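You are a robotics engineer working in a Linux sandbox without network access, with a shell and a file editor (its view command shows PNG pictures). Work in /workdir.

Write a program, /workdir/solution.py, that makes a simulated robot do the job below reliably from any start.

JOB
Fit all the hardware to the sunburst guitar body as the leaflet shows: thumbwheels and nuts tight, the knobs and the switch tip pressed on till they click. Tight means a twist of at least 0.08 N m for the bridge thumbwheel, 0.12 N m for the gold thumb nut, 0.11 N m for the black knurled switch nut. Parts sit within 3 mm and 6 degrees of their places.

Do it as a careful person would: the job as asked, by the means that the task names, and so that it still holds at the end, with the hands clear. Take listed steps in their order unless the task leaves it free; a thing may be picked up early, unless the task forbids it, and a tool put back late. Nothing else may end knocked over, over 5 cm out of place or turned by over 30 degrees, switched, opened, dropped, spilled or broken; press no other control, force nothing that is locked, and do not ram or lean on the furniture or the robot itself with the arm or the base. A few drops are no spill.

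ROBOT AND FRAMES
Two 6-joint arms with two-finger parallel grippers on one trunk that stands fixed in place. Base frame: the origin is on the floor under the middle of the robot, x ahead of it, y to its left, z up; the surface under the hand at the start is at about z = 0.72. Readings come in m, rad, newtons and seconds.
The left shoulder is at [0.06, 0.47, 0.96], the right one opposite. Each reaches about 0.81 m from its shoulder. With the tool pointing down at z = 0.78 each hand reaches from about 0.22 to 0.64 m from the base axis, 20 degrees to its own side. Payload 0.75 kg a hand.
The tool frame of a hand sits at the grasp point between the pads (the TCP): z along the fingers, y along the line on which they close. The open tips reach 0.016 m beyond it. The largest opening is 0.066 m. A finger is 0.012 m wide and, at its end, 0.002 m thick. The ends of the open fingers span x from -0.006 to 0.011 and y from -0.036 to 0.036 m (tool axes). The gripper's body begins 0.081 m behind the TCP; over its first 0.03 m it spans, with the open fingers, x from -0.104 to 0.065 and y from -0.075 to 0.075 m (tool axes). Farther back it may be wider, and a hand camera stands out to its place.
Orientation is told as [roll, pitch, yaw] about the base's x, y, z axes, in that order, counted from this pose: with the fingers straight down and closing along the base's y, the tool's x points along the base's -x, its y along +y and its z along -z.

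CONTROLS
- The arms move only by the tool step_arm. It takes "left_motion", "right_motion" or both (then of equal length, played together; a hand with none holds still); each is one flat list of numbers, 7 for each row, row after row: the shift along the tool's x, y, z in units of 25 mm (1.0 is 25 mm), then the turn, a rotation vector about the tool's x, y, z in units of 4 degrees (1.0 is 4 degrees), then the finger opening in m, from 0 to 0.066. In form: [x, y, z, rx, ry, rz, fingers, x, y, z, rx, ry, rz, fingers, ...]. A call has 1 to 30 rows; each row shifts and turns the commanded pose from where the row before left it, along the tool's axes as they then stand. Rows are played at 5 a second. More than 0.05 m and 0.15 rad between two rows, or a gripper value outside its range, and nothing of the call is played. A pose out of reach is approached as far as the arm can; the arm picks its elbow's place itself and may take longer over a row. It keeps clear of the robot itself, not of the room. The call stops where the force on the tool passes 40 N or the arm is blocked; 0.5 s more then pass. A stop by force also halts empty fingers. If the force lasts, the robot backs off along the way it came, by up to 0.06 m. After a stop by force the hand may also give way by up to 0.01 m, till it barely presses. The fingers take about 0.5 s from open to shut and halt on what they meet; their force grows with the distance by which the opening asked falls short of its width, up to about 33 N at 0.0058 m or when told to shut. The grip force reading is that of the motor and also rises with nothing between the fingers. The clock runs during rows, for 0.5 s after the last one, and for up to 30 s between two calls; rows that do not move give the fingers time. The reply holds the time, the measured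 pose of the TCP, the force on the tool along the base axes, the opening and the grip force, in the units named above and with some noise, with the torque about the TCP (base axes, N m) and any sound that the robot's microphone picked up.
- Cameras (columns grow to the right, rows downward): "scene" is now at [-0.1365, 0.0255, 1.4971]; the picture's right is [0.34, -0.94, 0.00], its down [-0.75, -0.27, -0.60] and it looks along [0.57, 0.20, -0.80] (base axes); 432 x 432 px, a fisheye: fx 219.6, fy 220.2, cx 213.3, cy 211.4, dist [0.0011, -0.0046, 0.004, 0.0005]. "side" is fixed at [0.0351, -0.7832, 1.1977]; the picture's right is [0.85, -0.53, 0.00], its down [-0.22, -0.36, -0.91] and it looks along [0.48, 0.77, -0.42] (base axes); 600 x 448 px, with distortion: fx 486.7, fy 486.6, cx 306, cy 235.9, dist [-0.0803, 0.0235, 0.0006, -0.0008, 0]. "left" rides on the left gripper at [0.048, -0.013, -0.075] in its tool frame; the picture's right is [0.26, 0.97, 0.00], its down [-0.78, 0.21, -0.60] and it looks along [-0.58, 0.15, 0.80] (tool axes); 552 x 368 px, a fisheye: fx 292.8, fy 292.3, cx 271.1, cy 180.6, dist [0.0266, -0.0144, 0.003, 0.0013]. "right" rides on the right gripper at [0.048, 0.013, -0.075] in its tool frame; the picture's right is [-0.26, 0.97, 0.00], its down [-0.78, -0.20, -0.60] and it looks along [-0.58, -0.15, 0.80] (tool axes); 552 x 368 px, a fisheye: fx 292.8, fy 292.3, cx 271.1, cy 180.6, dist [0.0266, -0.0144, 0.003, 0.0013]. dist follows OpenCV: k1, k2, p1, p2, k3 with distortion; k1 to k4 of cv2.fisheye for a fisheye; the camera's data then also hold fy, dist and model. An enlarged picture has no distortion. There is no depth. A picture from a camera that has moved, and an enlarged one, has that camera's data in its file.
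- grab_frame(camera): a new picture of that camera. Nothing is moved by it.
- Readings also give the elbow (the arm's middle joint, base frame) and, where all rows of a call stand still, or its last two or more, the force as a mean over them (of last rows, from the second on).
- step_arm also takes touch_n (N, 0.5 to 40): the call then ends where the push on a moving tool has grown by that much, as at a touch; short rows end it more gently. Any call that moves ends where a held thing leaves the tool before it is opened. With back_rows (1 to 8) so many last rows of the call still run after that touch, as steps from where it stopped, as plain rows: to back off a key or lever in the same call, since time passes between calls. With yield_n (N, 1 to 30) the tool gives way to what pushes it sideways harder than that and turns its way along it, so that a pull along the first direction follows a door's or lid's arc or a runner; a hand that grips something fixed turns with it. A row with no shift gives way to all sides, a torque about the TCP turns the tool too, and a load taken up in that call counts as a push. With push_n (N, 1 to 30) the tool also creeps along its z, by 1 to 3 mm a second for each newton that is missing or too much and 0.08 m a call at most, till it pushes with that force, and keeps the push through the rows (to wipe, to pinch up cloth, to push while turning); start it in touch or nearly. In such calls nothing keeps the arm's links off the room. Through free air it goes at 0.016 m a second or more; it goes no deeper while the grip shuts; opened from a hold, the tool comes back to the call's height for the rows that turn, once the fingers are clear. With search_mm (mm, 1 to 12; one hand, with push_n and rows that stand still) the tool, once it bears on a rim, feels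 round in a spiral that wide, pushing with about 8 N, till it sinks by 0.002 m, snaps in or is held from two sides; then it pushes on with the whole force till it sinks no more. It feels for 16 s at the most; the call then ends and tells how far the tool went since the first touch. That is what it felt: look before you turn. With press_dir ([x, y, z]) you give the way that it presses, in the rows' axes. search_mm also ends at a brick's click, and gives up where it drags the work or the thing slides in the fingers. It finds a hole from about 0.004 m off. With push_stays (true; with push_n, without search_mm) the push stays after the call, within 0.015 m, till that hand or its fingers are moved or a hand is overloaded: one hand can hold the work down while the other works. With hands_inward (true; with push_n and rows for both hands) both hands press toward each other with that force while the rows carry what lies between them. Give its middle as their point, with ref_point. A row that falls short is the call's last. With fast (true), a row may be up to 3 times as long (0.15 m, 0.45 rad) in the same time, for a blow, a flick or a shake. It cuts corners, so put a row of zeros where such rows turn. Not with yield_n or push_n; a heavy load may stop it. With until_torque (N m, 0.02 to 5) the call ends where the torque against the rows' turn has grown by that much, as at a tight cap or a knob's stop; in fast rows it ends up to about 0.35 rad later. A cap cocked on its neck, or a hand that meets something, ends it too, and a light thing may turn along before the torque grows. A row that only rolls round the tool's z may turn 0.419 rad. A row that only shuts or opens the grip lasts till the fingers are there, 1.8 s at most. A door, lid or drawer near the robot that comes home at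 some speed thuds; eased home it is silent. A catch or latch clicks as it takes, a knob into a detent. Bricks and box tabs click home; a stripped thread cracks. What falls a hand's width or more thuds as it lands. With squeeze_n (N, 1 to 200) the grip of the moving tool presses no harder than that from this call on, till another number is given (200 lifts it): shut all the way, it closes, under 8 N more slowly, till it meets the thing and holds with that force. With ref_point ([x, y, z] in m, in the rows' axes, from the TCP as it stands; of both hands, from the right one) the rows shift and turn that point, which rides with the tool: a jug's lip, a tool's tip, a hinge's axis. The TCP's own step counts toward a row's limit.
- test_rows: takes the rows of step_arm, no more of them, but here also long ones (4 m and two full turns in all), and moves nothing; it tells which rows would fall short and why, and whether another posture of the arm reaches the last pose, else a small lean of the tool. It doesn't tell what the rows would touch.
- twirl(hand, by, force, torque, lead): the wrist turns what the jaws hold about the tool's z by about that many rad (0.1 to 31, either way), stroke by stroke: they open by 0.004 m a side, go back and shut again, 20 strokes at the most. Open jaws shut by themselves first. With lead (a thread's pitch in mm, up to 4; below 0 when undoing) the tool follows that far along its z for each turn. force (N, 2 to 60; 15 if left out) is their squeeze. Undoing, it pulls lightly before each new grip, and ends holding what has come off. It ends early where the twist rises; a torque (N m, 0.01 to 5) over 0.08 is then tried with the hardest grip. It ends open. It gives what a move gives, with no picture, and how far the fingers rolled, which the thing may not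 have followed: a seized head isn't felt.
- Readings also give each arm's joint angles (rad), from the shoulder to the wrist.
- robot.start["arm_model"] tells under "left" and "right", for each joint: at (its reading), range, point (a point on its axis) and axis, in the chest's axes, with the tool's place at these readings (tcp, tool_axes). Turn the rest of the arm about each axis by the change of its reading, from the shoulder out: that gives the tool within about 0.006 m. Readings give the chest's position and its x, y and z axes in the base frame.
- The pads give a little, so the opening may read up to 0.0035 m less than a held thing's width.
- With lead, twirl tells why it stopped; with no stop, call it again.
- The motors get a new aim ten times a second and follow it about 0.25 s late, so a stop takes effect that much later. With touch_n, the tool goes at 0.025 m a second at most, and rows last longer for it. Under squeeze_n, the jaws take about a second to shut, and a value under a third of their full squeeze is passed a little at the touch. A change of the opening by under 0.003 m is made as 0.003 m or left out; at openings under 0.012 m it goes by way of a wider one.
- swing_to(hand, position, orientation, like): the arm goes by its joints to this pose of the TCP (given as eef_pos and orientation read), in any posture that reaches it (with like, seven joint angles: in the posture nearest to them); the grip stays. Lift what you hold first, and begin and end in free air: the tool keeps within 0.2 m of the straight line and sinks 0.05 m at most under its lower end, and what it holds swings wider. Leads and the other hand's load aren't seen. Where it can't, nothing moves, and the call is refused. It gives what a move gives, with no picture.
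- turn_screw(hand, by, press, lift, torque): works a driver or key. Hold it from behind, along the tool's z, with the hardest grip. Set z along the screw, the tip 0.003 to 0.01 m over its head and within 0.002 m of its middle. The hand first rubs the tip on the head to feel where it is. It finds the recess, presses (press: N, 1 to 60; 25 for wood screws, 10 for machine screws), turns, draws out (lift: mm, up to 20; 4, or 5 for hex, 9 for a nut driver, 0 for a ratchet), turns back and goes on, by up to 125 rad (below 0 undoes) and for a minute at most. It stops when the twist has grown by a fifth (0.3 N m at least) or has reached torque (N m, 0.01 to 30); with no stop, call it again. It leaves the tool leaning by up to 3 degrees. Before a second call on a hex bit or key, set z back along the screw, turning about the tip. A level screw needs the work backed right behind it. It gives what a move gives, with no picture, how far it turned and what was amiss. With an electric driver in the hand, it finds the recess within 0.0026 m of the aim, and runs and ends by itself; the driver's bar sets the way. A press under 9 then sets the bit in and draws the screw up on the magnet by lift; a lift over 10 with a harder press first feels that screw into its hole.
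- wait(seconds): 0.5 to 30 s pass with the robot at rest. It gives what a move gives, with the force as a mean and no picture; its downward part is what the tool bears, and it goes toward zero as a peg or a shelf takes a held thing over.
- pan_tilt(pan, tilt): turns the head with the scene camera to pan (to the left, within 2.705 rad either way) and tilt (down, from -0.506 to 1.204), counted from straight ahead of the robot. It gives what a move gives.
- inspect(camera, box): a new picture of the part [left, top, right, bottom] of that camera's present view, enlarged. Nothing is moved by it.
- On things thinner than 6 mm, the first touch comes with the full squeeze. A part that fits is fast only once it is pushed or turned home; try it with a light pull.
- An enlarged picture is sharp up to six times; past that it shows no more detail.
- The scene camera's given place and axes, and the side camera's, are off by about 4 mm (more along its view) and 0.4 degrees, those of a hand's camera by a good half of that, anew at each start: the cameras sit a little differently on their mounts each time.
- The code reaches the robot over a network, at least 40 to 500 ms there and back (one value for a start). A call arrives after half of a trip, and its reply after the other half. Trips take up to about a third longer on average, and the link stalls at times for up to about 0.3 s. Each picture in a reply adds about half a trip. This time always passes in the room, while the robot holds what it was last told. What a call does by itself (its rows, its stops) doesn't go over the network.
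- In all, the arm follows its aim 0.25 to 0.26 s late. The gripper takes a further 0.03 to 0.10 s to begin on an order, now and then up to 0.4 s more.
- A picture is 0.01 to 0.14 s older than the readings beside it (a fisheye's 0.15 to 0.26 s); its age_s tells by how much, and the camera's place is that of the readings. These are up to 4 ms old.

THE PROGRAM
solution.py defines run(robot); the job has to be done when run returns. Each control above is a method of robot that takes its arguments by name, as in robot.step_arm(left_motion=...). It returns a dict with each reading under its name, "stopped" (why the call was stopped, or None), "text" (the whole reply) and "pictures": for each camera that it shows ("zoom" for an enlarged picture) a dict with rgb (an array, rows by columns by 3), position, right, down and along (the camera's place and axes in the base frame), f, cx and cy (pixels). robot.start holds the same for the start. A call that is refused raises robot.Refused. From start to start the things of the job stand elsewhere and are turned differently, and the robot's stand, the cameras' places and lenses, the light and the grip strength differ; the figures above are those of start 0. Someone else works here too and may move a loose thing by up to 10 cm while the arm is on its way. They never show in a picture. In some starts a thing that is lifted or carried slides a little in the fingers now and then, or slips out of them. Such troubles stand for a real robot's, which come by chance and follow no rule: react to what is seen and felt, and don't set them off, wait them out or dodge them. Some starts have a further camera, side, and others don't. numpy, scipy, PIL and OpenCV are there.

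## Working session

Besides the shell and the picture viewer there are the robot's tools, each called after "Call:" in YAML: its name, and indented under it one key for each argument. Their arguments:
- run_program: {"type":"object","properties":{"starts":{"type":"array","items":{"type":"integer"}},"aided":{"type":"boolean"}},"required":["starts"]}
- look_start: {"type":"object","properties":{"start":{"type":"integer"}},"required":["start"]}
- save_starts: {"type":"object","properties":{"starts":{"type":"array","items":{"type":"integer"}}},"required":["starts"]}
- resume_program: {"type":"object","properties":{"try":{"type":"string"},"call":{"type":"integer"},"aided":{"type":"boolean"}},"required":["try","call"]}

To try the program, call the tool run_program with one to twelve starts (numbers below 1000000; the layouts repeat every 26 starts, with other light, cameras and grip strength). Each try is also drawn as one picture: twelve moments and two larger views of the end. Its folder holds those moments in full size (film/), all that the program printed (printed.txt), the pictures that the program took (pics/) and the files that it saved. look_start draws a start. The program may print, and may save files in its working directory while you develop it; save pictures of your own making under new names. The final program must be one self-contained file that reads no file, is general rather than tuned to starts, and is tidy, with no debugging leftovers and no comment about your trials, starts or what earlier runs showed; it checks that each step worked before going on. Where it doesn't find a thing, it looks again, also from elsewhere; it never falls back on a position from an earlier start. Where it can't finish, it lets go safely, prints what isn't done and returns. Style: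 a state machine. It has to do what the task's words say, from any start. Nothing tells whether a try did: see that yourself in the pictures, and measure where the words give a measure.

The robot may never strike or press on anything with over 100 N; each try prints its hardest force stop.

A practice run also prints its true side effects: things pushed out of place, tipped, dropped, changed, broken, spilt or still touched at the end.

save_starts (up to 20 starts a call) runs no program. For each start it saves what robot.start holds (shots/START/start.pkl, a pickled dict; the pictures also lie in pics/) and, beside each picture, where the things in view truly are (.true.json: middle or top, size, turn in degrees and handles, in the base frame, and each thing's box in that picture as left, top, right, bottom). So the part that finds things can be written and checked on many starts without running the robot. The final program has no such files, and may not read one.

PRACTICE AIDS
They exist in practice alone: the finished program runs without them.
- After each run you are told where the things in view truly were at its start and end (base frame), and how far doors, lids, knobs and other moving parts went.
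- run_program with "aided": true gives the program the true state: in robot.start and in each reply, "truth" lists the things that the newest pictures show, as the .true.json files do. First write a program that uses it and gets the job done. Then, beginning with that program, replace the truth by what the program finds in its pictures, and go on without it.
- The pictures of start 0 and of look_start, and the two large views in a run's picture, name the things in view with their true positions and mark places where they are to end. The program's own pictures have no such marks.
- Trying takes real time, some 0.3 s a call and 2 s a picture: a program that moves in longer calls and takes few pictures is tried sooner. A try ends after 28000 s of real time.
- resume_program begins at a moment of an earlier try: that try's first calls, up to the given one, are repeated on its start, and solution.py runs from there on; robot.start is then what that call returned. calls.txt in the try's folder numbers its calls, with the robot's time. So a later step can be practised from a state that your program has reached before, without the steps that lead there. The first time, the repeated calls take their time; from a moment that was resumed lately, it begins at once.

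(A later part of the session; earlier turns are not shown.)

```bash
cd /workdir && cat src/d_models.py
```

```text
# ---------------------------------------------------------------- models (mm)

WOOD, FELT, LACQUER, DARK, CREAM, GOLD, STEEL, AMBER, WHITE, COPPER = range(10)
COLOURS = {WOOD: ((0.33, 0.78, 0.05), (0.2, 0.3, 0.5)), FELT: ((0.05, 0.05, -0.2), (0.2, 0.3, 0.5)),
           LACQUER: ((1.25, 0.8, -0.1), (0.45, 0.7, 0.5)), DARK: ((0.15, 0.3, -0.23), (0.15, 0.27, 0.17)),
           CREAM: ((0.11, 0.47, 0.18), (0.11, 0.17, 0.11)), GOLD: ((0.55, 1.55, -0.1), (0.25, 0.42, 0.25)),
           STEEL: ((0.16, 0.36, 0.0), (0.15, 0.28, 0.3)), AMBER: ((0.66, 1.45, -0.03), (0.17, 0.33, 0.15)),
           WHITE: ((0.06, 0.21, 0.21), (0.11, 0.17, 0.11)), COPPER: ((0.62, 0.77, -0.19), (0.17, 0.22, 0.14))}
WOOD_RGB = np.array([198.0, 145.0, 87.0])


def colour_likeness(f, colour):
    mean, width = COLOURS[colour]
    off = (f - np.float32(mean)) / np.float32(width)
    return np.exp(-0.5 * dot(off, off)) - 0.3


BOARD_HALF, MAT_HALF, BOARD_THICK, MAT_THICK = (175, 450), (165, 235), 9, 2
NEAR_EDGE, TABLE_HALF, LEAFLET_FOOT = 0.17, 0.225, 0.205
BODY_TOP, BODY_OFFSET, PEG_HEIGHT = 44.7, (0, 6), 8
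BODY_OUTLINE = np.array([
    (-59.7, 222.6), (-77.0, 218.1), (-94.1, 212.6), (-110.1, 204.3), (-125.2, 194.2), (-138.5, 181.7),
    (-149.7, 167.3), (-157.8, 150.9), (-163.1, 133.5), (-165.0, 115.5), (-163.9, 97.1), (-160.3, 78.9),
    (-154.0, 61.4), (-146.8, 44.1), (-138.2, 27.6), (-129.6, 11.7), (-120.6, -4.6), (-110.0, -19.4),
    (-105.7, -37.5), (-111.1, -55.5), (-117.4, -72.9), (-120.2, -91.4), (-126.9, -108.5), (-135.3, -125.5),
    (-134.5, -144.5), (-130.6, -163.3), (-119.0, -178.4), (-103.1, -189.3), (-81.6, -186.4), (-69.4, -169.2),
    (-61.8, -151.3), (-55.2, -136.4), (-43.7, -128.7), (-28.5, -141.0), (-9.4, -146.0), (9.0, -145.3),
    (27.0, -145.8), (45.1, -143.0), (59.7, -150.3), (69.7, -166.8), (75.2, -184.5), (79.4, -201.9),
    (83.9, -219.5), (90.0, -235.3), (110.5, -245.8), (127.5, -230.2), (135.6, -211.6), (139.6, -192.9),
    (140.9, -174.1), (140.0, -155.3), (137.1, -136.9), (132.0, -119.1), (125.4, -101.8), (119.0, -84.7),
    (113.4, -67.1), (110.6, -49.2), (112.7, -32.0), (117.9, -15.5), (125.4, 0.5), (133.9, 16.6),
    (142.5, 33.0), (150.5, 50.0), (157.5, 67.6), (162.6, 86.0), (165.6, 104.9), (166.1, 124.1),
    (163.8, 143.0), (156.8, 161.9), (140.4, 170.0), (124.7, 165.6), (106.0, 161.7), (86.3, 164.8),
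    (69.9, 174.6), (55.9, 186.8), (42.6, 199.2), (28.2, 211.1), (11.9, 219.9), (-5.7, 224.1),
    (-23.8, 225.7), (-41.9, 224.7)])
CAVITIES = ((0, 46.1, 35.5, 19.45), (0, 0, 33.3, 8.1), (0, -46.1, 35.5, 19.45), (0, -106.4, 25, 30))
CAVITY_DEPTH = 14
JACK_HOLE = (-88.7, 186.3)
POSTS = ((-37.1, 102.0), (37.1, 102.0))
STUDS = ((-41.1, 149.2), (41.1, 149.2))
POTS = ((-88.1, 48.0), (-92.3, 118.8), (-133.5, 75.3), (-131.7, 145.9))
SWITCH = (86.2, -90.9)
ROUND = box_core(0, 0)


def hull_core(points):
    hull = cv2.approxPolyDP(cv2.convexHull(np.float32(points)), 3.0, True)[:, 0].astype(float)
    return hull if cv2.contourArea(np.float32(hull), True) > 0 else hull[::-1]


def depth_in_body(points):
    return np.array([cv2.pointPolygonTest(np.float32(BODY_OUTLINE), (float(x), float(y)), True) for x, y in points])


def board_shape():
    """The work board with its mat; the origin is the middle of the board's top."""
    shape = Shape(step=6.0)
    shape.mark(box_core(*BOARD_HALF), 0, 0, contrast=(0, 0.3, 1))
    shape.mark(box_core(*MAT_HALF), 0, MAT_THICK, contrast=(0, -0.3, -1))
    shape.edges[:, 14:] *= -1
    shape.solid(box_core(*BOARD_HALF), 0, -BOARD_THICK, 0)
    grid = np.mgrid[-160:161:32, -430:431:22].reshape(2, -1).T.astype(float)
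    for colour, where in ((WOOD, abs(grid[:, 1]) > MAT_HALF[1] + 8), (FELT, abs(grid[:, 1]) < MAT_HALF[1] - 8)):
        shape.paint(np.c_[grid[where], np.full(where.sum(), 2)], UP, 32 * 22, colour)
    return shape


def body_shape():
    """The bare guitar body; the origin is the middle of the narrow cavity, on the top."""
    shape = Shape(step=2.5)
    ring = BODY_OUTLINE
    for _ in range(2):
        middle = (9 * (ring + np.roll(ring, -1, 0)) - np.roll(ring, 1, 0) - np.roll(ring, -2, 0)) / 16
        ring = np.stack([ring, middle], 1).reshape(-1, 2)
    along = np.roll(ring, -1, 0) - np.roll(ring, 1, 0)
    shape.rim(np.c_[ring, unit(along)[:, ::-1] * (1, -1), np.linalg.norm(along, axis=1) / 2], 0, 1, 6.0,
              contrast=(-0.3, 0, 1))
    for x, y, half_x, half_y in CAVITIES:
        shape.mark(box_core(half_x, half_y, (x, y)), 0, 0, contrast=(1, 0.3, 0))
    shape.circle(7.25, 0, JACK_HOLE, contrast=(0.5, 0.3, 1))
    grid = np.mgrid[-160:161:20, -240:221:20].reshape(2, -1).T.astype(float)
    grid = grid[(depth_in_body(grid) > 22) & ((abs(grid[:, 0]) > 40) | (grid[:, 1] > 70))]
    shape.paint(np.c_[grid, np.zeros(len(grid))], UP, 400, LACQUER)
    return shape


def body_solids():
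    shape = Shape()
    for spans in (((0, 17), (72, 80)), ((56, 73), (16, 17)), ((16, 38), (54, 57)), ((37, 55),)):
        shape.solid(hull_core(np.vstack([BODY_OUTLINE[a:b] for a, b in spans])), 0, MAT_THICK - BODY_TOP, -0.5)
    return shape.solids


@functools.lru_cache(maxsize=None)
def body_relief(margin):
    """Heights of the body on a grid of 1 mm with the origin at (300, 300), grown sideways by a margin."""
    relief = np.full((600, 600), -2 * BODY_TOP, np.float32)
    cv2.fillPoly(relief, [np.int32(BODY_OUTLINE + 300.5)], 0)
    for x, y, half_x, half_y in CAVITIES:
        cv2.fillPoly(relief, [np.int32(box_core(half_x, half_y, (x, y)) + 300.5)], -CAVITY_DEPTH)
    return cv2.dilate(relief, np.ones((2 * margin + 1,) * 2, np.uint8)) * MM


def fittings_shape():
    """What stands on the bare body: posts, studs, pot shafts and the switch."""
    shape = Shape(step=1.0)
    for at in POSTS:
        shape.cylinder(4.5, 0, 1.8, at=at)
        shape.cylinder(2.5, 1.8, 8.1, at=at, foot=False)
        shape.cylinder(2.0, 8.1, 21.1, at=at, chamfer=0.8, foot=False)
    for at in STUDS:
        shape.cylinder(6.95, 0, 2.7, at=at)
        shape.cylinder(3.0, 2.7, 22.1, at=at, chamfer=1.0, foot=False)
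    for at in POTS:
        shape.prism(polygon_core(6.6, 6, at), 0, 0, 1.4)
        shape.cylinder(3.0, 1.4, 13.2, at=at, chamfer=0.7, foot=False)
    shape.cylinder(5.5, 0, 9.1, at=SWITCH, chamfer=1.0)
    shape.cylinder(2.0, 9.1, 23.1, at=SWITCH, chamfer=0.8, foot=False)
    return shape


def ring_nut_shape(radius, height, bore, side, top):
    shape = Shape(0.8)
    shape.cylinder(radius, 0, height, side, top, hole=(ROUND, bore), mirror=side is None)
    shape.circle(bore, height)
    return shape


def cap_nut_shape():
    shape = Shape(0.8)
    shape.cylinder(7.87, 0, 9, GOLD)
    shape.cylinder(7.4, 9, 10.2, GOLD, GOLD, foot=False)
    shape.circle(3.3, 0, facing=-1)
    return shape


def tip_shape():
    shape = Shape(0.7)
    shape.cylinder(5, 0, 17, CREAM, CREAM, rounding=4.7)
    return shape


def knob_shape(colour):
    shape = Shape(1.0)
    shape.cylinder(11.9, 0, 15.2, colour, colour, rounding=2.9, hole=(ROUND, 6))
    shape.circle(6, 15.3)
    shape.paint_level(ROUND, 6, 15.3, GOLD)
    shape.paint_level(ROUND, 11.9, 0, colour, facing=-1)
    return shape


def jack_shape():
    shape = Shape(1.0)
    shape.cylinder(7, 0, 18, STEEL)
    shape.cylinder(11, 18, 20, None, STEEL)
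    shape.cylinder(7.5, 20, 28, STEEL, STEEL, foot=False)
    shape.circle(3.1, 28.2)
    return shape


def bridge_shape():
    shape = Shape(1.4)
    shape.block(45, 7, 5.2, 0.9, 10.2, None, STEEL, chamfer=0.8, mirror=True)
    for end in (-1, 1):
        shape.circle(2.4, 10.2, (end * 37, 0))
    for i in range(6):
        shape.block(3.8, 2.35, 0.5, 10.2, 14, GOLD, GOLD, ((i - 2.5) * 10.4, 0), rounding=0.5, foot=False)
    return shape


def tailpiece_shape():
    shape = Shape(1.6)
    shape.block(52, 9.5, 7.2, 2, 12, GOLD, GOLD, chamfer=2)
    for end in (-1, 1):
        shape.circle(3.4, 12, (end * 41, 0))
    return shape


def ring_shape():
    shape = Shape(1.6)
    shape.block(44.3, 23.4, 0.6, 0, 8.3, CREAM, CREAM, rounding=0.5, hole=(box_core(35.9, 19.8), 0))
    shape.mark(box_core(34.4, 18.3), 1.5, 8.3)
    shape.solids = []
    for side in (-1, 1):
        shape.solid(box_core(44.3, 1.8, (0, side * 21.6)), 0, 0, 8.3)
        shape.solid(box_core(4.2, 23.4, (side * 40.1, 0)), 0, 0, 8.3)
        for end in (-1, 1):
            shape.circle(1.7, 8.6, (end * 40.1, side * 18))
    return shape


def twin_shape(colour):
    shape = Shape(1.8)
    shape.block(34.7, 18.3, 0.6, 0, 12.3, rounding=0.8, mirror=True)
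    for side in (-1, 1):
        shape.block(35, 9.5, 9.2, 12.3, 26.7, colour, colour, (0, side * 9.5), chamfer=0.6)
        for i in range(6):
            shape.circle(2.3, 27, ((i - 2.5) * 10, side * 9.5))
    return shape


def coil_shape():
    shape = Shape(1.5)
    shape.block(33, 7.8, 0.4, 0, 1.5, rounding=0.3)
    shape.block(32, 7.6, 7.3, 1.5, 24.2, COPPER)
    shape.block(33, 7.8, 0.4, 24.2, 26, None, DARK, rounding=0.3)
    for i in range(6):
        shape.circle(2.25, 26.4, ((i - 2.5) * 10, 0))
    return shape


def cover_shape():
    shape = Shape(1.5)
    shape.block(35.8, 10.65, 3.3, 0, 13.7, WHITE, WHITE, rounding=0.4)
    return shape


# Sections of a finger: z, then its extent in x, and in y from the tip's inner face.
FINGER = ((16.0, -1.8, 8.2, -0.07, 1.6), (-24.0, -16.0, 16.0, 3.9, 19.7), (-42.0, -23.0, 30.0, 5.7, 27.0))


@functools.lru_cache(maxsize=80)
def fingers_shape(gap):
    """Both fingers in the tool's axes, their tips a gap apart."""
    shape = Shape(step=1.0)
    for side in (1, -1):
        tip, root, base = ((np.array([(low, inner, z), (high, inner, z), (high, outer, z), (low, outer, z)])
                            + (0, gap / 2, 0)) * (1, side, 1) for z, low, high, inner, outer in FINGER)
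        for near, far in ((tip, root), (root, base), (base, base - (0, 0, 39))):
            normals = unit(np.cross(np.roll(near, -1, 0) - near, near - far)) * side
            shape.solids.append(np.vstack([np.c_[normals, dot(normals, near)], (0, 0, 1, near[0, 2]),
                                           (0, 0, -1, -far[0, 2])]) * (1, 1, 1, MM))
            for i in range(4 if near is tip else 0):
                shape.line(tip[i], root[i], normals[i - 1], normals[i], contrast=(0, 0, 1))
                shape.line(tip[i], tip[(i + 1) % 4], normals[i], UP, contrast=(0, 0, 1))
    return shape


class Kind:
    """A kind of part: its size, where the fingers take it, and the leans (degrees) in which it can lie."""

    def __init__(self, name, shape, half_x, half_y, height, grip_low, grip_width=None, leans=()):
        self.name, self.shape, self.leans = name, shape, np.array((0, *leans)) * DEG
        self.round, self.slender = half_x == half_y, height > 3 * half_x
        self.half, self.height = np.array([half_x, half_y]) * MM, height * MM
        self.grip_low, self.grip_width = grip_low * MM, (grip_width or 2 * half_y) * MM
        self.middle = np.array([0, 0, self.height / 2])
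        self.radius = math.hypot(half_x, height / 2) * MM
        bounds = Shape()
        bounds.solid(*((ROUND, half_x + 0.1) if self.round else (box_core(half_x, half_y), 0)), 0, height)
        self.hull = bounds.solids[0]
        rim = polygon_core(half_x, 12) if self.round else box_core(half_x, half_y)
        self.corners = np.vstack([np.c_[rim, np.full(len(rim), z)] for z in (0, height)]) * MM
        edges = shape.edges[::2]
        a, b, rounded = edges[:, 6:9], edges[:, 9:12], edges[:, 12:13]
        skin = [edges[:, :3] + rounded * out for out in (a, b, unit(a + b))]
        self.skin = np.unique(np.vstack([*skin, np.zeros(3)]).round(4), axis=0)
        self.colour = np.bincount(shape.patches[:, 7].astype(int), shape.patches[:, 6]).argmax()

    def visible(self, cov):
        """A covariance of the part's pose without the spin, if that does not show."""
        keep = np.r_[np.ones(5), not self.round]
        return cov * np.outer(keep, keep)

    def unusual(self, leaning):
        """A handicap for a lean: the slenderer a part, the likelier it lies on its side."""
        odds = 0.12 * math.log(1.3 * self.half[0] * 2 / self.height) if self.round else 0.06
        return max(0.0, odds if leaning > 0.8 else 0.05 if leaning > 0.2 else -3 * odds)


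KINDS = {kind.name: kind for kind in (
    Kind("pickup ring", ring_shape(), 44.3, 23.4, 8.3, 1.8),
    Kind("cream pickup", twin_shape(CREAM), 35, 19, 26.7, 19.5),
    Kind("black pickup", twin_shape(DARK), 35, 19, 26.7, 19.5),
    Kind("tailpiece", tailpiece_shape(), 52, 9.5, 12, 2.5, leans=(90,)),
    Kind("coil cover", cover_shape(), 35.8, 10.65, 13.7, 4, leans=(90,)),
    Kind("copper coil", coil_shape(), 33, 7.8, 26, 18, leans=(90,)),
    Kind("bridge", bridge_shape(), 45, 7, 14, 2, leans=(90,)),
    Kind("washer", ring_nut_shape(17, 1.6, 5.9, CREAM, CREAM), 17, 17, 1.6, 0.3),
    Kind("black knob", knob_shape(DARK), 11.9, 11.9, 15.2, 3, leans=(90, 180)),
    Kind("amber knob", knob_shape(AMBER), 11.9, 11.9, 15.2, 3, leans=(90, 180)),
    Kind("jack", jack_shape(), 11, 11, 28, 21.2, 15, leans=(77.5, 180)),
    Kind("thumb nut", cap_nut_shape(), 7.9, 7.9, 12, 2, leans=(90, 180)),
    Kind("switch nut", ring_nut_shape(8.15, 6, 5.8, DARK, DARK), 8.15, 8.15, 6, 1.3, leans=(90,)),
    Kind("thumbwheel", ring_nut_shape(9.05, 6.1, 2.8, None, STEEL), 9.05, 9.05, 6.1, 1.3, leans=(90,)),
    Kind("switch tip", tip_shape(), 5, 5, 17, 3, leans=(90,)))}
COUNTS = {name: 1 + (name in ("pickup ring", "black knob", "amber knob", "thumb nut", "thumbwheel")) for name in KINDS}


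class Part:
    """A piece of hardware. Its pose is kept in the frame of what bears it: board, body or a hand."""

    def __init__(self, kind, parent, local, find):
        self.kind, self.parent, self.local, self.find = kind, parent, local, find
        self.fitted, self.quality = False, 0.0
```

```bash
cd /workdir && cat src/l_job.py
```

```text
# ---------------------------------------------------------------- the job

class Step:
    """One part to fit. Its underside meets the seat at entry, slides to release, and is home at final (mm)."""

    def __init__(self, name, at, entry, release, final=None, pitch=0.0, twist=0.0, aside=0.0):
        self.kind, self.at, self.aside = KINDS[name], np.array(at) * MM, aside * MM
        self.pitch, self.twist = pitch * MM, twist
        self.entry, self.release, self.final = entry * MM, release * MM, (release if final is None else final) * MM
        self.clicks, self.snug, self.shallow = name.endswith(("knob", "tip")), name.endswith("tip"), entry - release < 2
        self.turns = (self.release - self.final) / self.pitch if pitch else 0

    def place(self, z, turn=0.0):
        return pose(rot_z(turn), (*self.at, z))

    def offset(self, T):
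        return np.linalg.norm(T[:2, 3] - self.at)

    def seat(self, world):
        return carry(world.body(), np.r_[self.at, max(self.final, 0)])

    def takes(self, z, offset, attempt):
        """Whether a tap that left the part at this height and offset has got it onto its seat."""
        if self.snug:
            return self.release - 3 * MM < z < self.entry - 0.3 * MM and offset < 1.7 * MM
        if self.shallow:
            return z < self.entry + MM and offset < 0.8 * MM + 0.05 * attempt * MM + np.clip(self.entry - z, 0, MM)
        return offset < 2 * MM and self.entry - z > 0.8 * MM + 1.2 * max(0, offset - 0.8 * MM)

    def seats(self, T):
        """Whether a part that was let go is on its seat: home or, if it has to be fastened, ready for that."""
        top = self.entry + (1.5 if self.shallow else -1.3) * MM if self.pitch or self.clicks else self.final + 2.5 * MM
        if self.kind.round:
            return T[2, 3] < top and self.offset(T) < 0.6 * self.kind.half[0] and lean(T) < 10 * DEG
        return T[2, 3] < top and self.offset(T) < 2.8 * MM and max(lean(T), abs(wrap(heading(T), math.pi))) < 5 * DEG


STEPS = (*(Step("thumbwheel", at, 21.1, 4.2, 1.8, pitch=0.75, twist=0.11) for at in POSTS),
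         Step("tailpiece", (0, STUDS[0][1]), 22.1, 3.0, aside=28),
         Step("bridge", (0, POSTS[0][1]), 21.1, 8.0, aside=28),
         *(Step("thumb nut", at, 22.1, 21.3, 15.0, pitch=1.0, twist=0.13) for at in STUDS),
         *(Step(name, cavity[:2], 0, -CAVITY_DEPTH)
           for name, cavity in zip(("black pickup", "copper coil", "cream pickup"), CAVITIES)),
         *(Step("pickup ring", cavity[:2], 12.7, 0) for cavity in (CAVITIES[0], CAVITIES[2])),
         Step("coil cover", (0, 0), 12.4, 0),
         *(Step(name, at, 13.2, 4.9, 2.4) for name, at in zip(("amber knob",) * 2 + ("black knob",) * 2, POTS)),
         Step("jack", JACK_HOLE, 0, -18),
         Step("washer", SWITCH, 9.1, 6.5, 0),
         Step("switch nut", SWITCH, 9.1, 7.4, 1.6, pitch=1.0, twist=0.12),
         Step("switch tip", SWITCH, 23.1, 20.5, 13.9))

State = enum.Enum("State", "SURVEY NEXT PLAN SEARCH PICK CARRY INSERT PRESS RELEASE CHECK REGRIP SCREW RECOVER GIVE_UP DONE")


class Job:
    """The state machine. Each state is the method of its name, which gives the state that follows."""

    TRIES = 20

    def __init__(self, robot):
        self.world = World(robot.start)
        self.arms = [Arm(robot, self.world, side) for side in SIDES]
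        self.head, self.arm, self.steps = Head(robot, self.world), self.arms[0], list(STEPS)
        self.step = self.part = self.route = self.hold = self.thread = self.last_seen = None
        self.tries, self.doubts, self.felt = 0, 0, False
        self.steps = dev_steps(self.steps)  #D

    def run(self):
        state = State.SURVEY
        while state is not State.DONE:
            self.tries += state in (State.PICK, State.SEARCH, State.REGRIP, State.RECOVER)
            if self.tries > self.TRIES + (3 * self.thread.turns if self.thread else 0):
                state = State.GIVE_UP
            note_state(self, state)  #D
            try:
                state = getattr(self, state.name.lower())()
            except (Mishap, ValueError, IndexError, cv2.error) as mishap:
                print("%s: %s" % (self.step.kind.name if self.step else "survey", mishap))
                note_mishap(self, state, mishap)  #D
                if state in (State.PICK, State.INSERT, State.REGRIP):
                    self.world.snags.append(self.arm.tool())
                state = State.DONE if state is State.GIVE_UP else State.RECOVER

    def use(self, arm):
        """Makes an arm the working one, after parking the other."""
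        if arm is not self.arm:
            travel(self.arm, park_pose(self.arm))
        self.arm = arm
        return arm

    def tiles(self, spots, distance):
        """Pictures round points, each taken by the nearer arm and turned by an angle from its bearing."""
        tiles = []
        for point, turn in spots:
            for arm in sorted(self.arms, key=lambda arm: np.linalg.norm(arm.chain.shoulder - point)):
                T = vantage(arm, point, distance, arm.bearing(point) + turn * DEG)
                if T is not None:
                    tiles.append(take_tile(self.use(arm), T, point))
                    break
        return tiles

    def scan(self, spots, distance, kinds):
        tiles = self.tiles(spots, distance)
        if tiles:
            take_stock(self.world, tiles, kinds)
            take_stock(self.world, tiles, doubtful(self.world), thorough=True)
        note_stock(self.world)  #D

    def examine(self, kind):
        """Looks closely, from two sides, at each find of a kind that is unsure or does not stand upright."""
        world = self.world
        for _ in range(3):
            unsure = [part for part in world.loose(kind) if not part.find.examined
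                      and (part.find.quality < SURE or lean(part.local) > 10 * DEG)]
            if unsure:
                point = carry(world.pose_of(unsure[0]), kind.middle)
                self.scan([(point, -70), (point, 70)], 0.22, [kind])
                for part in world.loose(kind):
                    part.find.examined |= np.linalg.norm(world.pose_of(part)[:3, 3] - point) < 0.04

    def survey(self):
        world = self.world
        for arm in self.arms:
            arm.play(arm.sweep(park_pose(arm)))
        world.take_in(self.head.turn_to(world.body()[:3, 3]))
        world.take_in(self.head.picture(carry(world.board(), np.c_[box_core(200, 250), np.zeros(4)] * MM)))
        for arm in self.arms:
            if not calibrate(self.use(arm)):
                raise Mishap("the %s hand does not see the body" % arm.side)
        rows = ((0.12, 0.34), (0.03, 0.38), (-0.06, 0.34), (-0.15, 0.38))
        spots = [(carry(world.board(), np.array([x, side * y, 0])), 0) for side in (-1, 1) for x, y in rows]
        self.last_seen = spots[1][0]
        self.scan(spots, 0.33, list(KINDS.values()))
        return State.NEXT

    def next(self):
        if not self.steps:
            self.park()
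            print("All the hardware is fitted.")
            return State.DONE
        self.step, self.part, self.thread, self.tries = self.steps.pop(0), None, None, 0
        for arm in self.arms:
            arm.clicked = False
        self.world.snags = []
        self.world.loosen("body", (0.7 * MM, 0.7 * MM, 0.25 * DEG))
        return State.PLAN

    def plan(self):
        if self.part not in self.world.parts:
            self.examine(self.step.kind)
        parts = [self.part] if self.part in self.world.parts else self.world.loose(self.step.kind)
        for self.part in sorted(parts, key=lambda part: (part.parent != "body", lean(part.local) > 10 * DEG)):
            self.route = Route(self.world, self.arms, self.part, self.step)
            self.hold = self.route.first_hold()
            note_plan(self)  #D
            if self.hold:
                return State.PICK
        return State.SEARCH

    def search(self):
        """Looks for the part where it was last seen, then ever farther from there, then from other sides."""
        world, kind, part = self.world, self.step.kind, self.part
        if part in world.parts:
            self.last_seen = carry(world.pose_of(part), kind.middle)
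            world.parts.remove(part)
        self.part = world.tracked = None
        near = np.r_[self.last_seen[:2], world.support(self.last_seen[None])]
        batches = [[(near + (0.03, 0, 0), -50), (near - (0.03, 0, 0), 50)]]
        for turn, xs, ys in ((0, (0.11, -0.02, -0.15), np.arange(-2, 3) * 0.18), (80, (0.16, 0.04, -0.08, -0.2), np.arange(-3, 4) * 0.17)):
            grid = carry(world.board(), np.array([(x, y, 0) for x in xs for y in ys]))
            grid[:, 2] = world.support(grid)
            grid = grid[np.argsort(np.linalg.norm(grid - near, axis=1))]
            batches += [[(point, turn) for point in sorted(grid[i:i + 4], key=lambda p: p[1])] for i in range(0, len(grid), 4)]
        for batch in batches:
            self.scan(batch, 0.31, [kind])
            self.examine(kind)
            if sum(other.kind is kind for other in world.parts) == COUNTS[kind.name]:
                return State.PLAN
        if part and part.parent == "body" and self.thread and self.step.offset(part.local) < 6 * MM:
            world.parts.append(part)
            self.part, self.doubts = part, 2
            return State.REGRIP
        return State.PLAN if world.loose(kind) else State.GIVE_UP

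    def pick(self):
        world, part, hold = self.world, self.part, self.hold
        arm, planned = self.use(hold.arm), lambda: world.frame(part.parent) @ hold.pose
        found = lambda: aligned(part.kind, world.pose_of(part), planned()) @ pose(rot_z(hold.skew))
        self.last_seen, self.thread, self.doubts, self.felt = found()[:3, 3], Thread(self.step), 0, False
        travel(arm, raised(planned() @ hold.grasp.tool, HOVER), hold.gap)
        look(arm)
        world.track(part, at_rest(world.pose_of(part), 2.5, 4))
        if not see_lying(arm, part, max(0.25, (0.46 if part.parent == "board" else 0.34) - 0.04 * self.tries)):
            world.misses += [self.last_seen] * bool(part.find.quality < 0.5)
            return State.SEARCH
        moved = apart(planned(), found())
        if np.linalg.norm(moved[:3]) > 5 * MM or np.linalg.norm(moved[3:]) > 10 * DEG:
            return State.PLAN
        close_in(arm, part, lambda: found() @ hold.grasp.tool)
        take_hold(arm, part, hold.grasp, hold.skew)
        rise(arm)
        return State.CARRY

    def carry(self):
        arm, part, planned = self.arm, self.part, self.hold.grasp
        look(arm, around(self.world, part), HELD)
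        trace("HELD", arm.gap * 1e3, apart(inv(planned.tool), part.local) * 1e3, part.quality)  #D
        way = (self.route.next_stop(arm, Grasp(inv(part.local), planned.width, exact=planned.exact))
               or self.route.next_stop(arm, planned))
        if way is None:
            return State.GIVE_UP
        stop, self.hold = way
        trace("WAY", "goal" if stop.step else stop.parent, self.hold.cost, stop.to_go, self.hold.pose[:3, 3] * 1e3)  #D
        if stop is self.route.goal:
            return State.INSERT
        set_down(arm, part, stop.parent, self.hold)
        return State.PLAN

    def insert(self):
        arm, part, step = self.arm, self.part, self.step
        insert(arm, part, step, heading(self.hold.pose))
        tool = inv(part.local)
        self.world.track(part, spread(np.array([0.4, 0.4, 1.5]), 1), "body")
        if step.pitch:
            stroke(arm, self.thread, tool, self.hold.bearings)
        return State.PRESS if step.clicks else State.RELEASE

    def press(self):
        press(self.arm, self.step)
        return State.RELEASE

    def release(self):
        step, local = self.step, self.part.local
        self.arm.let_go(self.hold.gap)
        rise(self.arm)
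        if self.fastened() or not (step.pitch or step.clicks) and local[2, 3] < step.release + 2 * MM:
            local[2, 3] = step.final
        return State.CHECK

    def fastened(self):
        return self.thread.tight() if self.step.pitch else self.step.clicks and self.arm.clicked

    def check(self):
        """Looks at the part on its seat, and decides whether it is home, needs more work, or has to be taken again."""
        part, step, caught = self.part, self.step, self.thread.caught()
        if caught:
            part.local = step.place(self.thread.height(math.inf))
        seen = see_seated(self.arm, part, step, SEATED[:1] if caught else SEATED)
        if seen and part.local[2, 3] < step.final - 4 * MM and step.offset(part.local) < 8 * MM:
            seen, part.local = False, step.place(step.release, heading(part.local))
        note_check(self, seen)  #D
        if seen and step.pitch and part.quality > 0.6 and step.offset(part.local) < MM:
            self.thread.spun_to(part.local[2, 3])
        if not self.fastened():
            if self.doubts >= (4 if seen else 2) and not caught:
                return State.SEARCH
            if seen and not caught and (step.snug or not step.seats(part.local)):
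                return State.PLAN
            if step.pitch or step.clicks or not (seen or self.felt):
                return State.REGRIP
        home = step.place(step.final, heading(part.local))
        if not part.kind.round:
            home[:2, 3] = part.local[:2, 3]
        self.world.count_as_fitted(part, home)
        print("Fitted: %s" % step.kind.name)
        return State.NEXT

    def regrip(self):
        """Goes back to the part on its seat: to press on its top, or to grip and turn it or feel that it is there."""
        world, part, step = self.world, self.part, self.step
        height = lambda: self.thread.height() if step.pitch else part.local[2, 3]
        stop = Stop(world, part, "body", step.place(height()), step)
        on_top = step.clicks and not step.snug
        grasps = (pushers_of if on_top else grasps_of)(part.kind)
        holds = [hold for arm in self.arms for hold in stop.holds(arm, grasps)]
        hold = min(holds, key=lambda hold: hold.cost + (hold.grasp.handicap + 0.5 * (hold.arm is not self.arm) if hold.arm else 0))
        if hold.arm is None:
            return State.SEARCH
        arm, self.hold = self.use(hold.arm), hold
        note_plan(self)  #D
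        goal = lambda: world.body() @ step.place(height(), heading(hold.pose)) @ hold.grasp.tool
        travel(arm, raised(goal(), HOVER), hold.gap)
        see_seated(arm, part, step, SEATED[:1])
        close_in(arm, part, lambda: raised(goal(), 4 * MM * on_top))
        self.doubts += 1
        if on_top:
            arm.go(raised(goal(), -2.5 * MM), 0.002, rest=1, touching=True)
            note_picture(arm, part)  #D
            return State.PRESS
        arm.close_on(hold.grasp.width)
        self.doubts, self.felt = 0, True
        return State.SCREW if step.pitch else State.PRESS if step.clicks else State.RELEASE

    def screw(self):
        screw_down(self.arm, self.part, self.thread, self.hold)
        rise(self.arm)
        return State.CHECK if self.fastened() else State.PLAN

    def recover(self):
        """Gets clear after a mishap, and finds out where the part is."""
        world, arm, part, step = self.world, self.arm, self.part, self.step
        if step is None:
            return State.SURVEY
        held, self.felt = part in world.parts and part.parent == arm.side, False
        world.loosen("body", (2 * MM, 2 * MM, 0.7 * DEG))
        if held and arm.holds() and not (step.clicks and arm.clicked) and lifts(arm):
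            look(arm)
            if look(arm, around(world, part), HELD):
                return State.CARRY
            self.put_aside()
            return State.SEARCH
        if held:
            world.track(part, spread(3, 8), "body")
        arm.let_go(max(arm.opening, arm.gap + 8 * MM, step.kind.grip_width + 6 * MM))
        rise(arm)
        if part not in world.parts or part.parent != "body" or step.offset(part.local) > (25 if held else 6) * MM:
            return State.SEARCH
        if held:
            part.local, self.doubts = step.place(step.release, math.pi * round(heading(part.local) / math.pi)), 1
            T = vantage(arm, step.seat(world), 0.18, heading(arm.tool() @ pose(DOWN)))
            if T is not None:
                travel(arm, T, OPEN)
        return State.CHECK

    def put_aside(self):
        way = self.route.next_stop(self.arm, self.hold.grasp, True)
        if way:
            set_down(self.arm, self.part, way[0].parent, way[1])

    def park(self):
        for arm in self.arms:
            travel(arm, park_pose(arm))

    def give_up(self):
        print("Not done: " + ", ".join(step.kind.name for step in [self.step] + self.steps if step))
        if self.part and self.part.parent == self.arm.side:
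            self.put_aside()
        self.arm.let_go(max(self.arm.opening, self.arm.gap + 6 * MM))
        rise(self.arm)
        if dev_go_on(self): return State.NEXT  #D
        self.park()
        return State.DONE


def run(robot):
    Job(robot).run()
```

```bash
cd /workdir && cat src/k_handle.py
```

```text
# ---------------------------------------------------------------- handling

CLEARANCE = 0.042
HELD = (spread(0.08, 0.15), spread(np.array([1.5, 0.4, 1.5]), np.array([1.5, 5, 1.5])),
        spread(np.array([4, 0.6, 4]), np.array([3, 14, 3])))
SEATED = (spread(0.1, 0.1), spread(np.array([0.7, 0.7, 3]), 2), spread(4, 8))


def travel(arm, goal, opening=None):
    """Goes to a pose by way of a height at which the hand and its load clear everything."""
    world, here = arm.world, arm.tool()
    way = apart(here, goal)
    if np.linalg.norm(way[:2]) > 0.02 or np.linalg.norm(way[3:]) > 0.25:
        points = np.vstack([finger_points(60), HAND_CORNERS] + [
            carry(part.local, part.kind.corners) for part in world.parts if part.parent == arm.side])
        up, over = (raised(T, max(0.0, world.body()[2, 3] + CLEARANCE - carry(T, points)[:, 2].min())) for T in (here, goal))
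        path = arm.line(up) if up[2, 3] > here[2, 3] + 2 * MM else []
        arm.play(path + arm.sweep(raised(over, 8 * MM), up), opening)
    arm.go(goal, 0.02, opening=opening, rest=1)


def rise(arm):
    arm.go(raised(arm.tool(), HOVER), 0.012, rest=1)


def lifts(arm):
    """Raises a held part; tells whether it came along, and comes back if it is held fast."""
    low = arm.tool()
    rise(arm)
    if arm.tool()[2, 3] > low[2, 3] + HOVER / 2:
        return True
    arm.play([arm.joints_for(low)], rest=1, touching=True)
    return False


def look(arm, points=None, jumps=()):
    """Takes a picture, enlarged round the points if there are any, and updates the world from it."""
    world = arm.world
    box = None if points is None else zoom_box(world, arm.side, arm.tool() @ world.lens(arm.side), points, 110, 1.25)
    return world.take_in(arm.picture(box), jumps)


def around(world, part, *points):
    """The corners of a part, and some room round further points."""
    return np.vstack([carry(world.pose_of(part), part.kind.corners)] + [ball(point, 0.02) for point in points])


def vantage(arm, point, distance, bearing):
    """A pose from which a hand's camera sees a point between the fingers: steeply, and about along a bearing."""
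    lens = arm.world.mount[arm.side][:3, 3]
    back = shift(*-(lens + distance * unit(np.array([-0.36, -lens[1] / 0.091, 1]))))
    turns, tilts = np.mgrid[-180:180:15, -17:44:12].reshape(2, -1)
    poses = np.array([hand_pose(point, bearing + turn * DEG, tilt * DEG) for turn, tilt in zip(turns, tilts)]) @ back
    costs = 0.3 * posture_costs(arm, poses) + ((tilts + 17) / 20) ** 2 + (turns / 70) ** 2
    room = Room(arm.world, point)
    return next((poses[i] for i in np.argsort(costs) if costs[i] + room.cost(arm, poses[i], OPEN) < BLOCKED), None)


def take_tile(arm, T, point):
    """Goes to a pose and takes an enlarged picture round a point, to search for parts in."""
    world = arm.world
    travel(arm, T, OPEN)
    look(arm)
    view = arm.picture(zoom_box(world, arm.side, arm.tool() @ world.lens(arm.side), [point], 240))
    trace("TAG", view.number, "tile", point * 1e3)  #D
    world.take_in(view)
    return Tile(world, view)


def aligned(kind, T, like):
    """The pose T of a part, spun about its axis as near to another pose as its symmetry allows."""
    turn = heading(inv(T) @ like)
    return T @ pose(rot_z(turn if kind.round else math.pi * round(turn / math.pi)))


def see_lying(arm, part, least):
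    """Looks closely at a loose part; tells whether a match of at least some quality lies about where it did."""
    world, T = arm.world, arm.world.pose_of(part)
    level = abs(part.kind.leans - lean(T)).min() < 5 * DEG
    jumps = [at_rest(T, sideways, turn) + spread(0.3, 0.2 if level else 3) for sideways, turn in ((0.1, 0.1), (3, 5), (9, 18))]
    seen = look(arm, around(world, part, carry(T, part.kind.middle)), jumps)
    trace("LYING", part.kind.name, part.parent, seen, part.quality, apart(T, world.pose_of(part)) * 1e3)  #D
    return seen and part.quality > least


def see_held(arm, part, *points):
    if not look(arm, around(arm.world, part, *points), HELD):
        raise Mishap("the part is not seen in the fingers")
    note_status(arm.world, part)  #D


def close_in(arm, part, goal):
    """Lowers the open fingers round a part, to the pose that goal() gives, looking on the way."""
    for height, slack in ((9, 2.0), (0, 1.4), (0, 1.4), (0, 1.4)):
        arm.settle(raised(goal(), height * MM), slack * MM)
        look(arm, around(arm.world, part), SEATED[:2])
        trace("grasp miss", apart(goal(), arm.tool())[:3] * 1e3)  #D
        if arm.misses(goal()) < (4.5 if arm.leans else 1.8) * MM:
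            return
    if arm.misses(goal()) > 3 * MM:
        raise Mishap("the fingers do not get round the part")


def take_hold(arm, part, grasp, skew):
    """Shuts the fingers on a part, which squares it to their faces, and follows it in the hand from then on."""
    world, kind, tool = arm.world, part.kind, pose(rot_z(skew)) @ grasp.tool
    if kind.height < 3 * MM:
        arm.go(raised(arm.tool(), -2.5 * MM), 0.0015, rest=1, touching=True)
    miss = apart(np.eye(4), inv(arm.tool()) @ aligned(kind, world.pose_of(part), arm.tool() @ inv(tool)) @ tool)
    arm.close_on(skewed_width(kind, skew) if skew else grasp.width, min(grasp.width, kind.grip_width))
    skews = np.linspace(0, skew, 12)
    tool = pose(rot_z(np.interp(arm.gap + MM, skewed_width(kind, skews), skews))) @ grasp.tool
    part.parent, part.local = arm.side, nudge(miss * (1, 0, 1, 0, 1, 0)) @ inv(tool)
    world.track(part, spread(np.array([0.8, 0.5, 0.8]), np.array([1.5, 2.5, 8 if skew else 1.5])))


def set_down(arm, part, parent, hold):
    """Sets a held part down in the pose of a hold, and lets go."""
    world = arm.world

    def goal(height):
        T = world.frame(parent) @ hold.pose @ inv(part.local)
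        tips = carry(T, finger_points(round(hold.gap / MM)))
        return raised(T, max(height, (world.support(tips) - tips[:, 2]).max()))

    travel(arm, goal(HOVER))
    look(arm)
    arm.go(goal(7 * MM), 0.01, rest=1)
    look(arm, None, HELD)
    arm.go(goal(0.0), 0.004, rest=1, touching=True)
    part.parent, part.local, world.tracked = parent, hold.pose, None
    arm.let_go(hold.gap)
    if lean(hold.pose) > 0.3 and not part.kind.round:
        arm.go(arm.tool() @ shift(z=-15 * MM), 0.003, rest=1, touching=True)
        part.local = pose(rot_z(math.atan2(hold.pose[1, 0], hold.pose[0, 0])), (*hold.pose[:2, 3], 0))
    rise(arm)


def wiggle(arm, start, radius, depth):
    """Joint angles that circle ever wider round a pose of the tool, come back to the middle and sink."""
    shares = np.linspace(0, 1, 12)[1:]
    radii = radius * np.minimum(1, 0.35 + 1.7 * shares)
    circle = [shift(r * math.cos(14.3 * s), r * math.sin(14.3 * s), -MM * s) for r, s in zip(radii, shares)]
    return [arm.joints_for(T @ start) for T in circle + [shift(z=-z) for z in np.linspace(MM, depth, 3)]]


def tap(arm, step, goal, attempt):
    """Lowers a held part a little way onto its seat; goal(z) is the tool's pose for the part at a height."""
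    arm.go(goal(step.entry + 2.5 * MM), 0.003, rest=1)
    if step.shallow:
        arm.go(goal(step.release - MM), 0.0015, rest=1, touching=True)
    elif step.snug:
        shove = [arm.pushing(goal(step.entry - 0.5 * i * MM), 1.5 * i) for i in (1, 2, 3)]
        arm.play(arm.line(goal(step.entry), 0.0015) + shove, rest=2, touching=True)
    elif attempt % 2:
        touch = goal(step.entry - 1.5 * MM)
        arm.play(arm.line(touch, 0.0015) + wiggle(arm, touch, 1.6 * MM, 2.5 * MM), rest=1, touching=True)
    else:
        arm.go(goal(step.entry - (3 + 0.1 * attempt) * MM), 0.0015, rest=1, touching=True)


def insert(arm, part, step, turn):
    """Feeds a held part onto its seat, by taps that are each checked, and slides it down as far as it goes freely.

    A snug part would topple if it were let go there, so it is pressed home at once.
    """
    world, axis = arm.world, part.local[:3, 2]
    goal = lambda z: world.body() @ step.place(z, turn) @ inv(part.local)

    def see():
        """The part's height, and how far it is off its seat."""
        look(arm)
        see_held(arm, part, step.seat(world))
        if axis @ part.local[:3, 2] < math.cos(8 * DEG):
            raise Mishap("the part has turned in the fingers")
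        T = inv(world.body()) @ world.pose_of(part)
        return T[2, 3], step.offset(T)

    def approach():
        see()
        arm.settle(goal(step.entry + 19 * MM), 2.5 * MM)
        arm.go(goal(step.entry + 6 * MM), 0.008, rest=1)
        see()

    aside = world.body()[:3, 1] * -math.copysign(step.aside, goal(0)[:3, 0] @ world.body()[:3, 1])
    travel(arm, shift(*aside) @ goal(step.entry + 20 * MM))
    approach()
    for attempt in range(7 if step.snug else 12):
        aim = shift(*rot_z(2.4 * attempt)[0] * (attempt > 3) * MM)
        try:
            tap(arm, step, lambda z: aim @ goal(z), attempt)
        except Mishap:
            if not (step.pitch and arm.holds()):
                raise
        z, offset = see()
        if step.takes(z, offset, attempt):
            if not step.snug:
                break
            arm.press(9)
            if not arm.clicked and step.final + MM < see()[0] < step.release - 0.5 * MM:
                press(arm, step)
        if arm.clicked:
            return
        if arm.adrift or z < step.entry - 5 * MM:
            rise(arm)
            approach()
    else:
        raise Mishap("the part does not find its seat")
    for depth in ((step.entry + step.release) / 2 - 2 * MM, step.release - 0.5 * MM, step.release - 2 * MM):
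        if z > step.release + MM and not step.shallow:
            arm.go(goal(depth), 0.003, rest=1, touching=True)
            z, offset = see()
    if offset > 2.8 * MM and not arm.clicked:
        raise Mishap("the part has gone down beside its seat")


def press(arm, step):
    """Pushes a part down ever harder, until it clicks or the fingers slide past it."""
    lowest = arm.tool()[2, 3] - (step.release - step.final) - 3 * MM
    for force in (14, 18) if step.snug else (14, 18, 23, 28):
        if not arm.clicked and arm.tool()[2, 3] > lowest:
            arm.press(force)


class Thread:
    """How far a nut has been screwed down: the turns made, the last heights seen, and the signs that it is tight."""

    def __init__(self, step):
        self.step, self.turns, self.strain, self.sightings = step, 0.0, 0.0, [(step.release, 0.0)] * 2

    def counted(self):
        return max(self.step.release - self.step.pitch * self.turns, self.step.final)

    def height(self, limit=0.7 * MM):
        """The height by the count of turns, corrected within a limit by what was seen."""
        return max(self.counted() + np.clip(np.median(self.sightings, 0)[1], -limit, limit), self.step.final)

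    def spun_to(self, z):
        """Takes note of a nut that has spun far down by itself."""
        if z < self.counted() - 3 * MM:
            self.turns = (self.step.release - z - MM) / self.step.pitch

    def sighted(self, z):
        self.sightings = self.sightings[-2:] + [(z, z - self.counted())]

    def stroked(self, angle, end):
        """Counts a stroke that ended "stiff", "free", or with the nut "lost" from the fingers.

        Past the end of the thread, the fingers slip round a tight nut or work their way off it.
        """
        self.turns += angle / (2 * math.pi)
        if end == "stiff":
            self.strain += 1 if self.turns > self.step.turns - 1 else 0.3
        elif self.turns > self.step.turns + 0.2:
            self.strain += 0.5 if end == "lost" else 0.2 * (self.strain >= 1)

    def caught(self):
        return self.strain >= 1 or np.median(self.sightings, 0)[0] < self.step.release - 0.7 * MM

    def tight(self):
        return self.strain >= 3 or self.caught() and self.turns > 2 * self.step.turns + 3

    def idles(self):
        return not self.caught() and self.turns > self.step.turns + 2


def arc(arm, step, tool, bearings, heights, pace=8 * DEG):
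    """Joint angles that take a grasp round a seat's axis, between two bearings and two heights."""
    rows = max(1, math.ceil(abs(bearings[1] - bearings[0]) / pace))
    return [arm.joints_for(arm.world.body() @ step.place(z, bearing) @ tool)
            for bearing, z in np.linspace(*np.array([bearings, heights]).T, rows + 1)[1:]]


def stroke(arm, thread, tool, bearings):
    """Turns the gripped nut from one bearing to the other, or until it goes stiff; gives the bearing reached."""
    step, middle, end = thread.step, sum(bearings) / 2, "lost"
    z = thread.height() - (0.3 if thread.caught() else 1.5) * MM
    lower = max(z + step.pitch * (bearings[1] - bearings[0]) / (2 * math.pi), step.final - MM)
    try:
        stiff = arm.play(arc(arm, step, tool, bearings, (z, lower)), touching=True, until_torque=step.twist)
        end = "stiff" if stiff else "free"
    finally:
        reached = middle + wrap(heading(inv(arm.world.body()) @ arm.tool() @ inv(tool)) - middle)
        thread.stroked(bearings[0] - reached, end)
        trace("STROKE", (bearings[0] - reached) / DEG, "of", (bearings[0] - bearings[1]) / DEG, end, "turns %.2f" % thread.turns, "strain", thread.strain, "z %.2f" % (thread.height() / MM), "seen", np.array(thread.sightings)[:, 0] / MM)  #D
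    return reached


def see_seated(arm, part, step, jumps):
    """Looks at the body, then closely at a part on its seat; tells whether the part is seen."""
    look(arm)
    arm.world.track(part, spread(np.array([0.12, 0.12, 1.5]), 0.7))
    return look(arm, around(arm.world, part, step.seat(arm.world)), jumps)


def screw_down(arm, part, thread, hold):
    """Turns a gripped nut, by strokes that get shorter toward the end, until it is tight or proves to idle."""
    world, step, tool, (first, last) = arm.world, thread.step, hold.grasp.tool, hold.bearings
    upright, start, looked = bool(tool[2, 2] < -0.98), first, (thread.turns, first)

    def span():
        free = max((step.turns - 0.4 - thread.turns) * 360, 100 if upright else 55)
        return min(first - last, (40 if thread.strain >= 1 else free) * DEG)

    while True:
        reached = stroke(arm, thread, tool, (start, start - span()))
        arm.let_go(hold.gap)
        if thread.tight() or thread.idles():
            return
        start = (first + last + span()) / 2
        back = arc(arm, step, tool, (reached, start), (thread.height(),) * 2, (18 if upright else 8) * DEG)
        arm.play(back, rest=1, fast=upright)
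        if thread.turns > looked[0] + 0.33 or abs(start - looked[1]) > 20 * DEG:
            part.local, looked = step.place(thread.height(math.inf)), (thread.turns, start)
            world.loosen("body", (0.3 * MM, 0.3 * MM, 0.1 * DEG))
            if see_seated(arm, part, step, SEATED[:1]) and part.quality > 0.45:
                thread.sighted(part.local[2, 3])
            trace("NUT", (part.local[:3, 3] - (*step.at, 0)) * 1e3, "q", part.quality)  #D
        arm.settle(world.body() @ step.place(thread.height(), start) @ tool, 1.6 * MM, 0.003)
        arm.close_on(hold.grasp.width)
```

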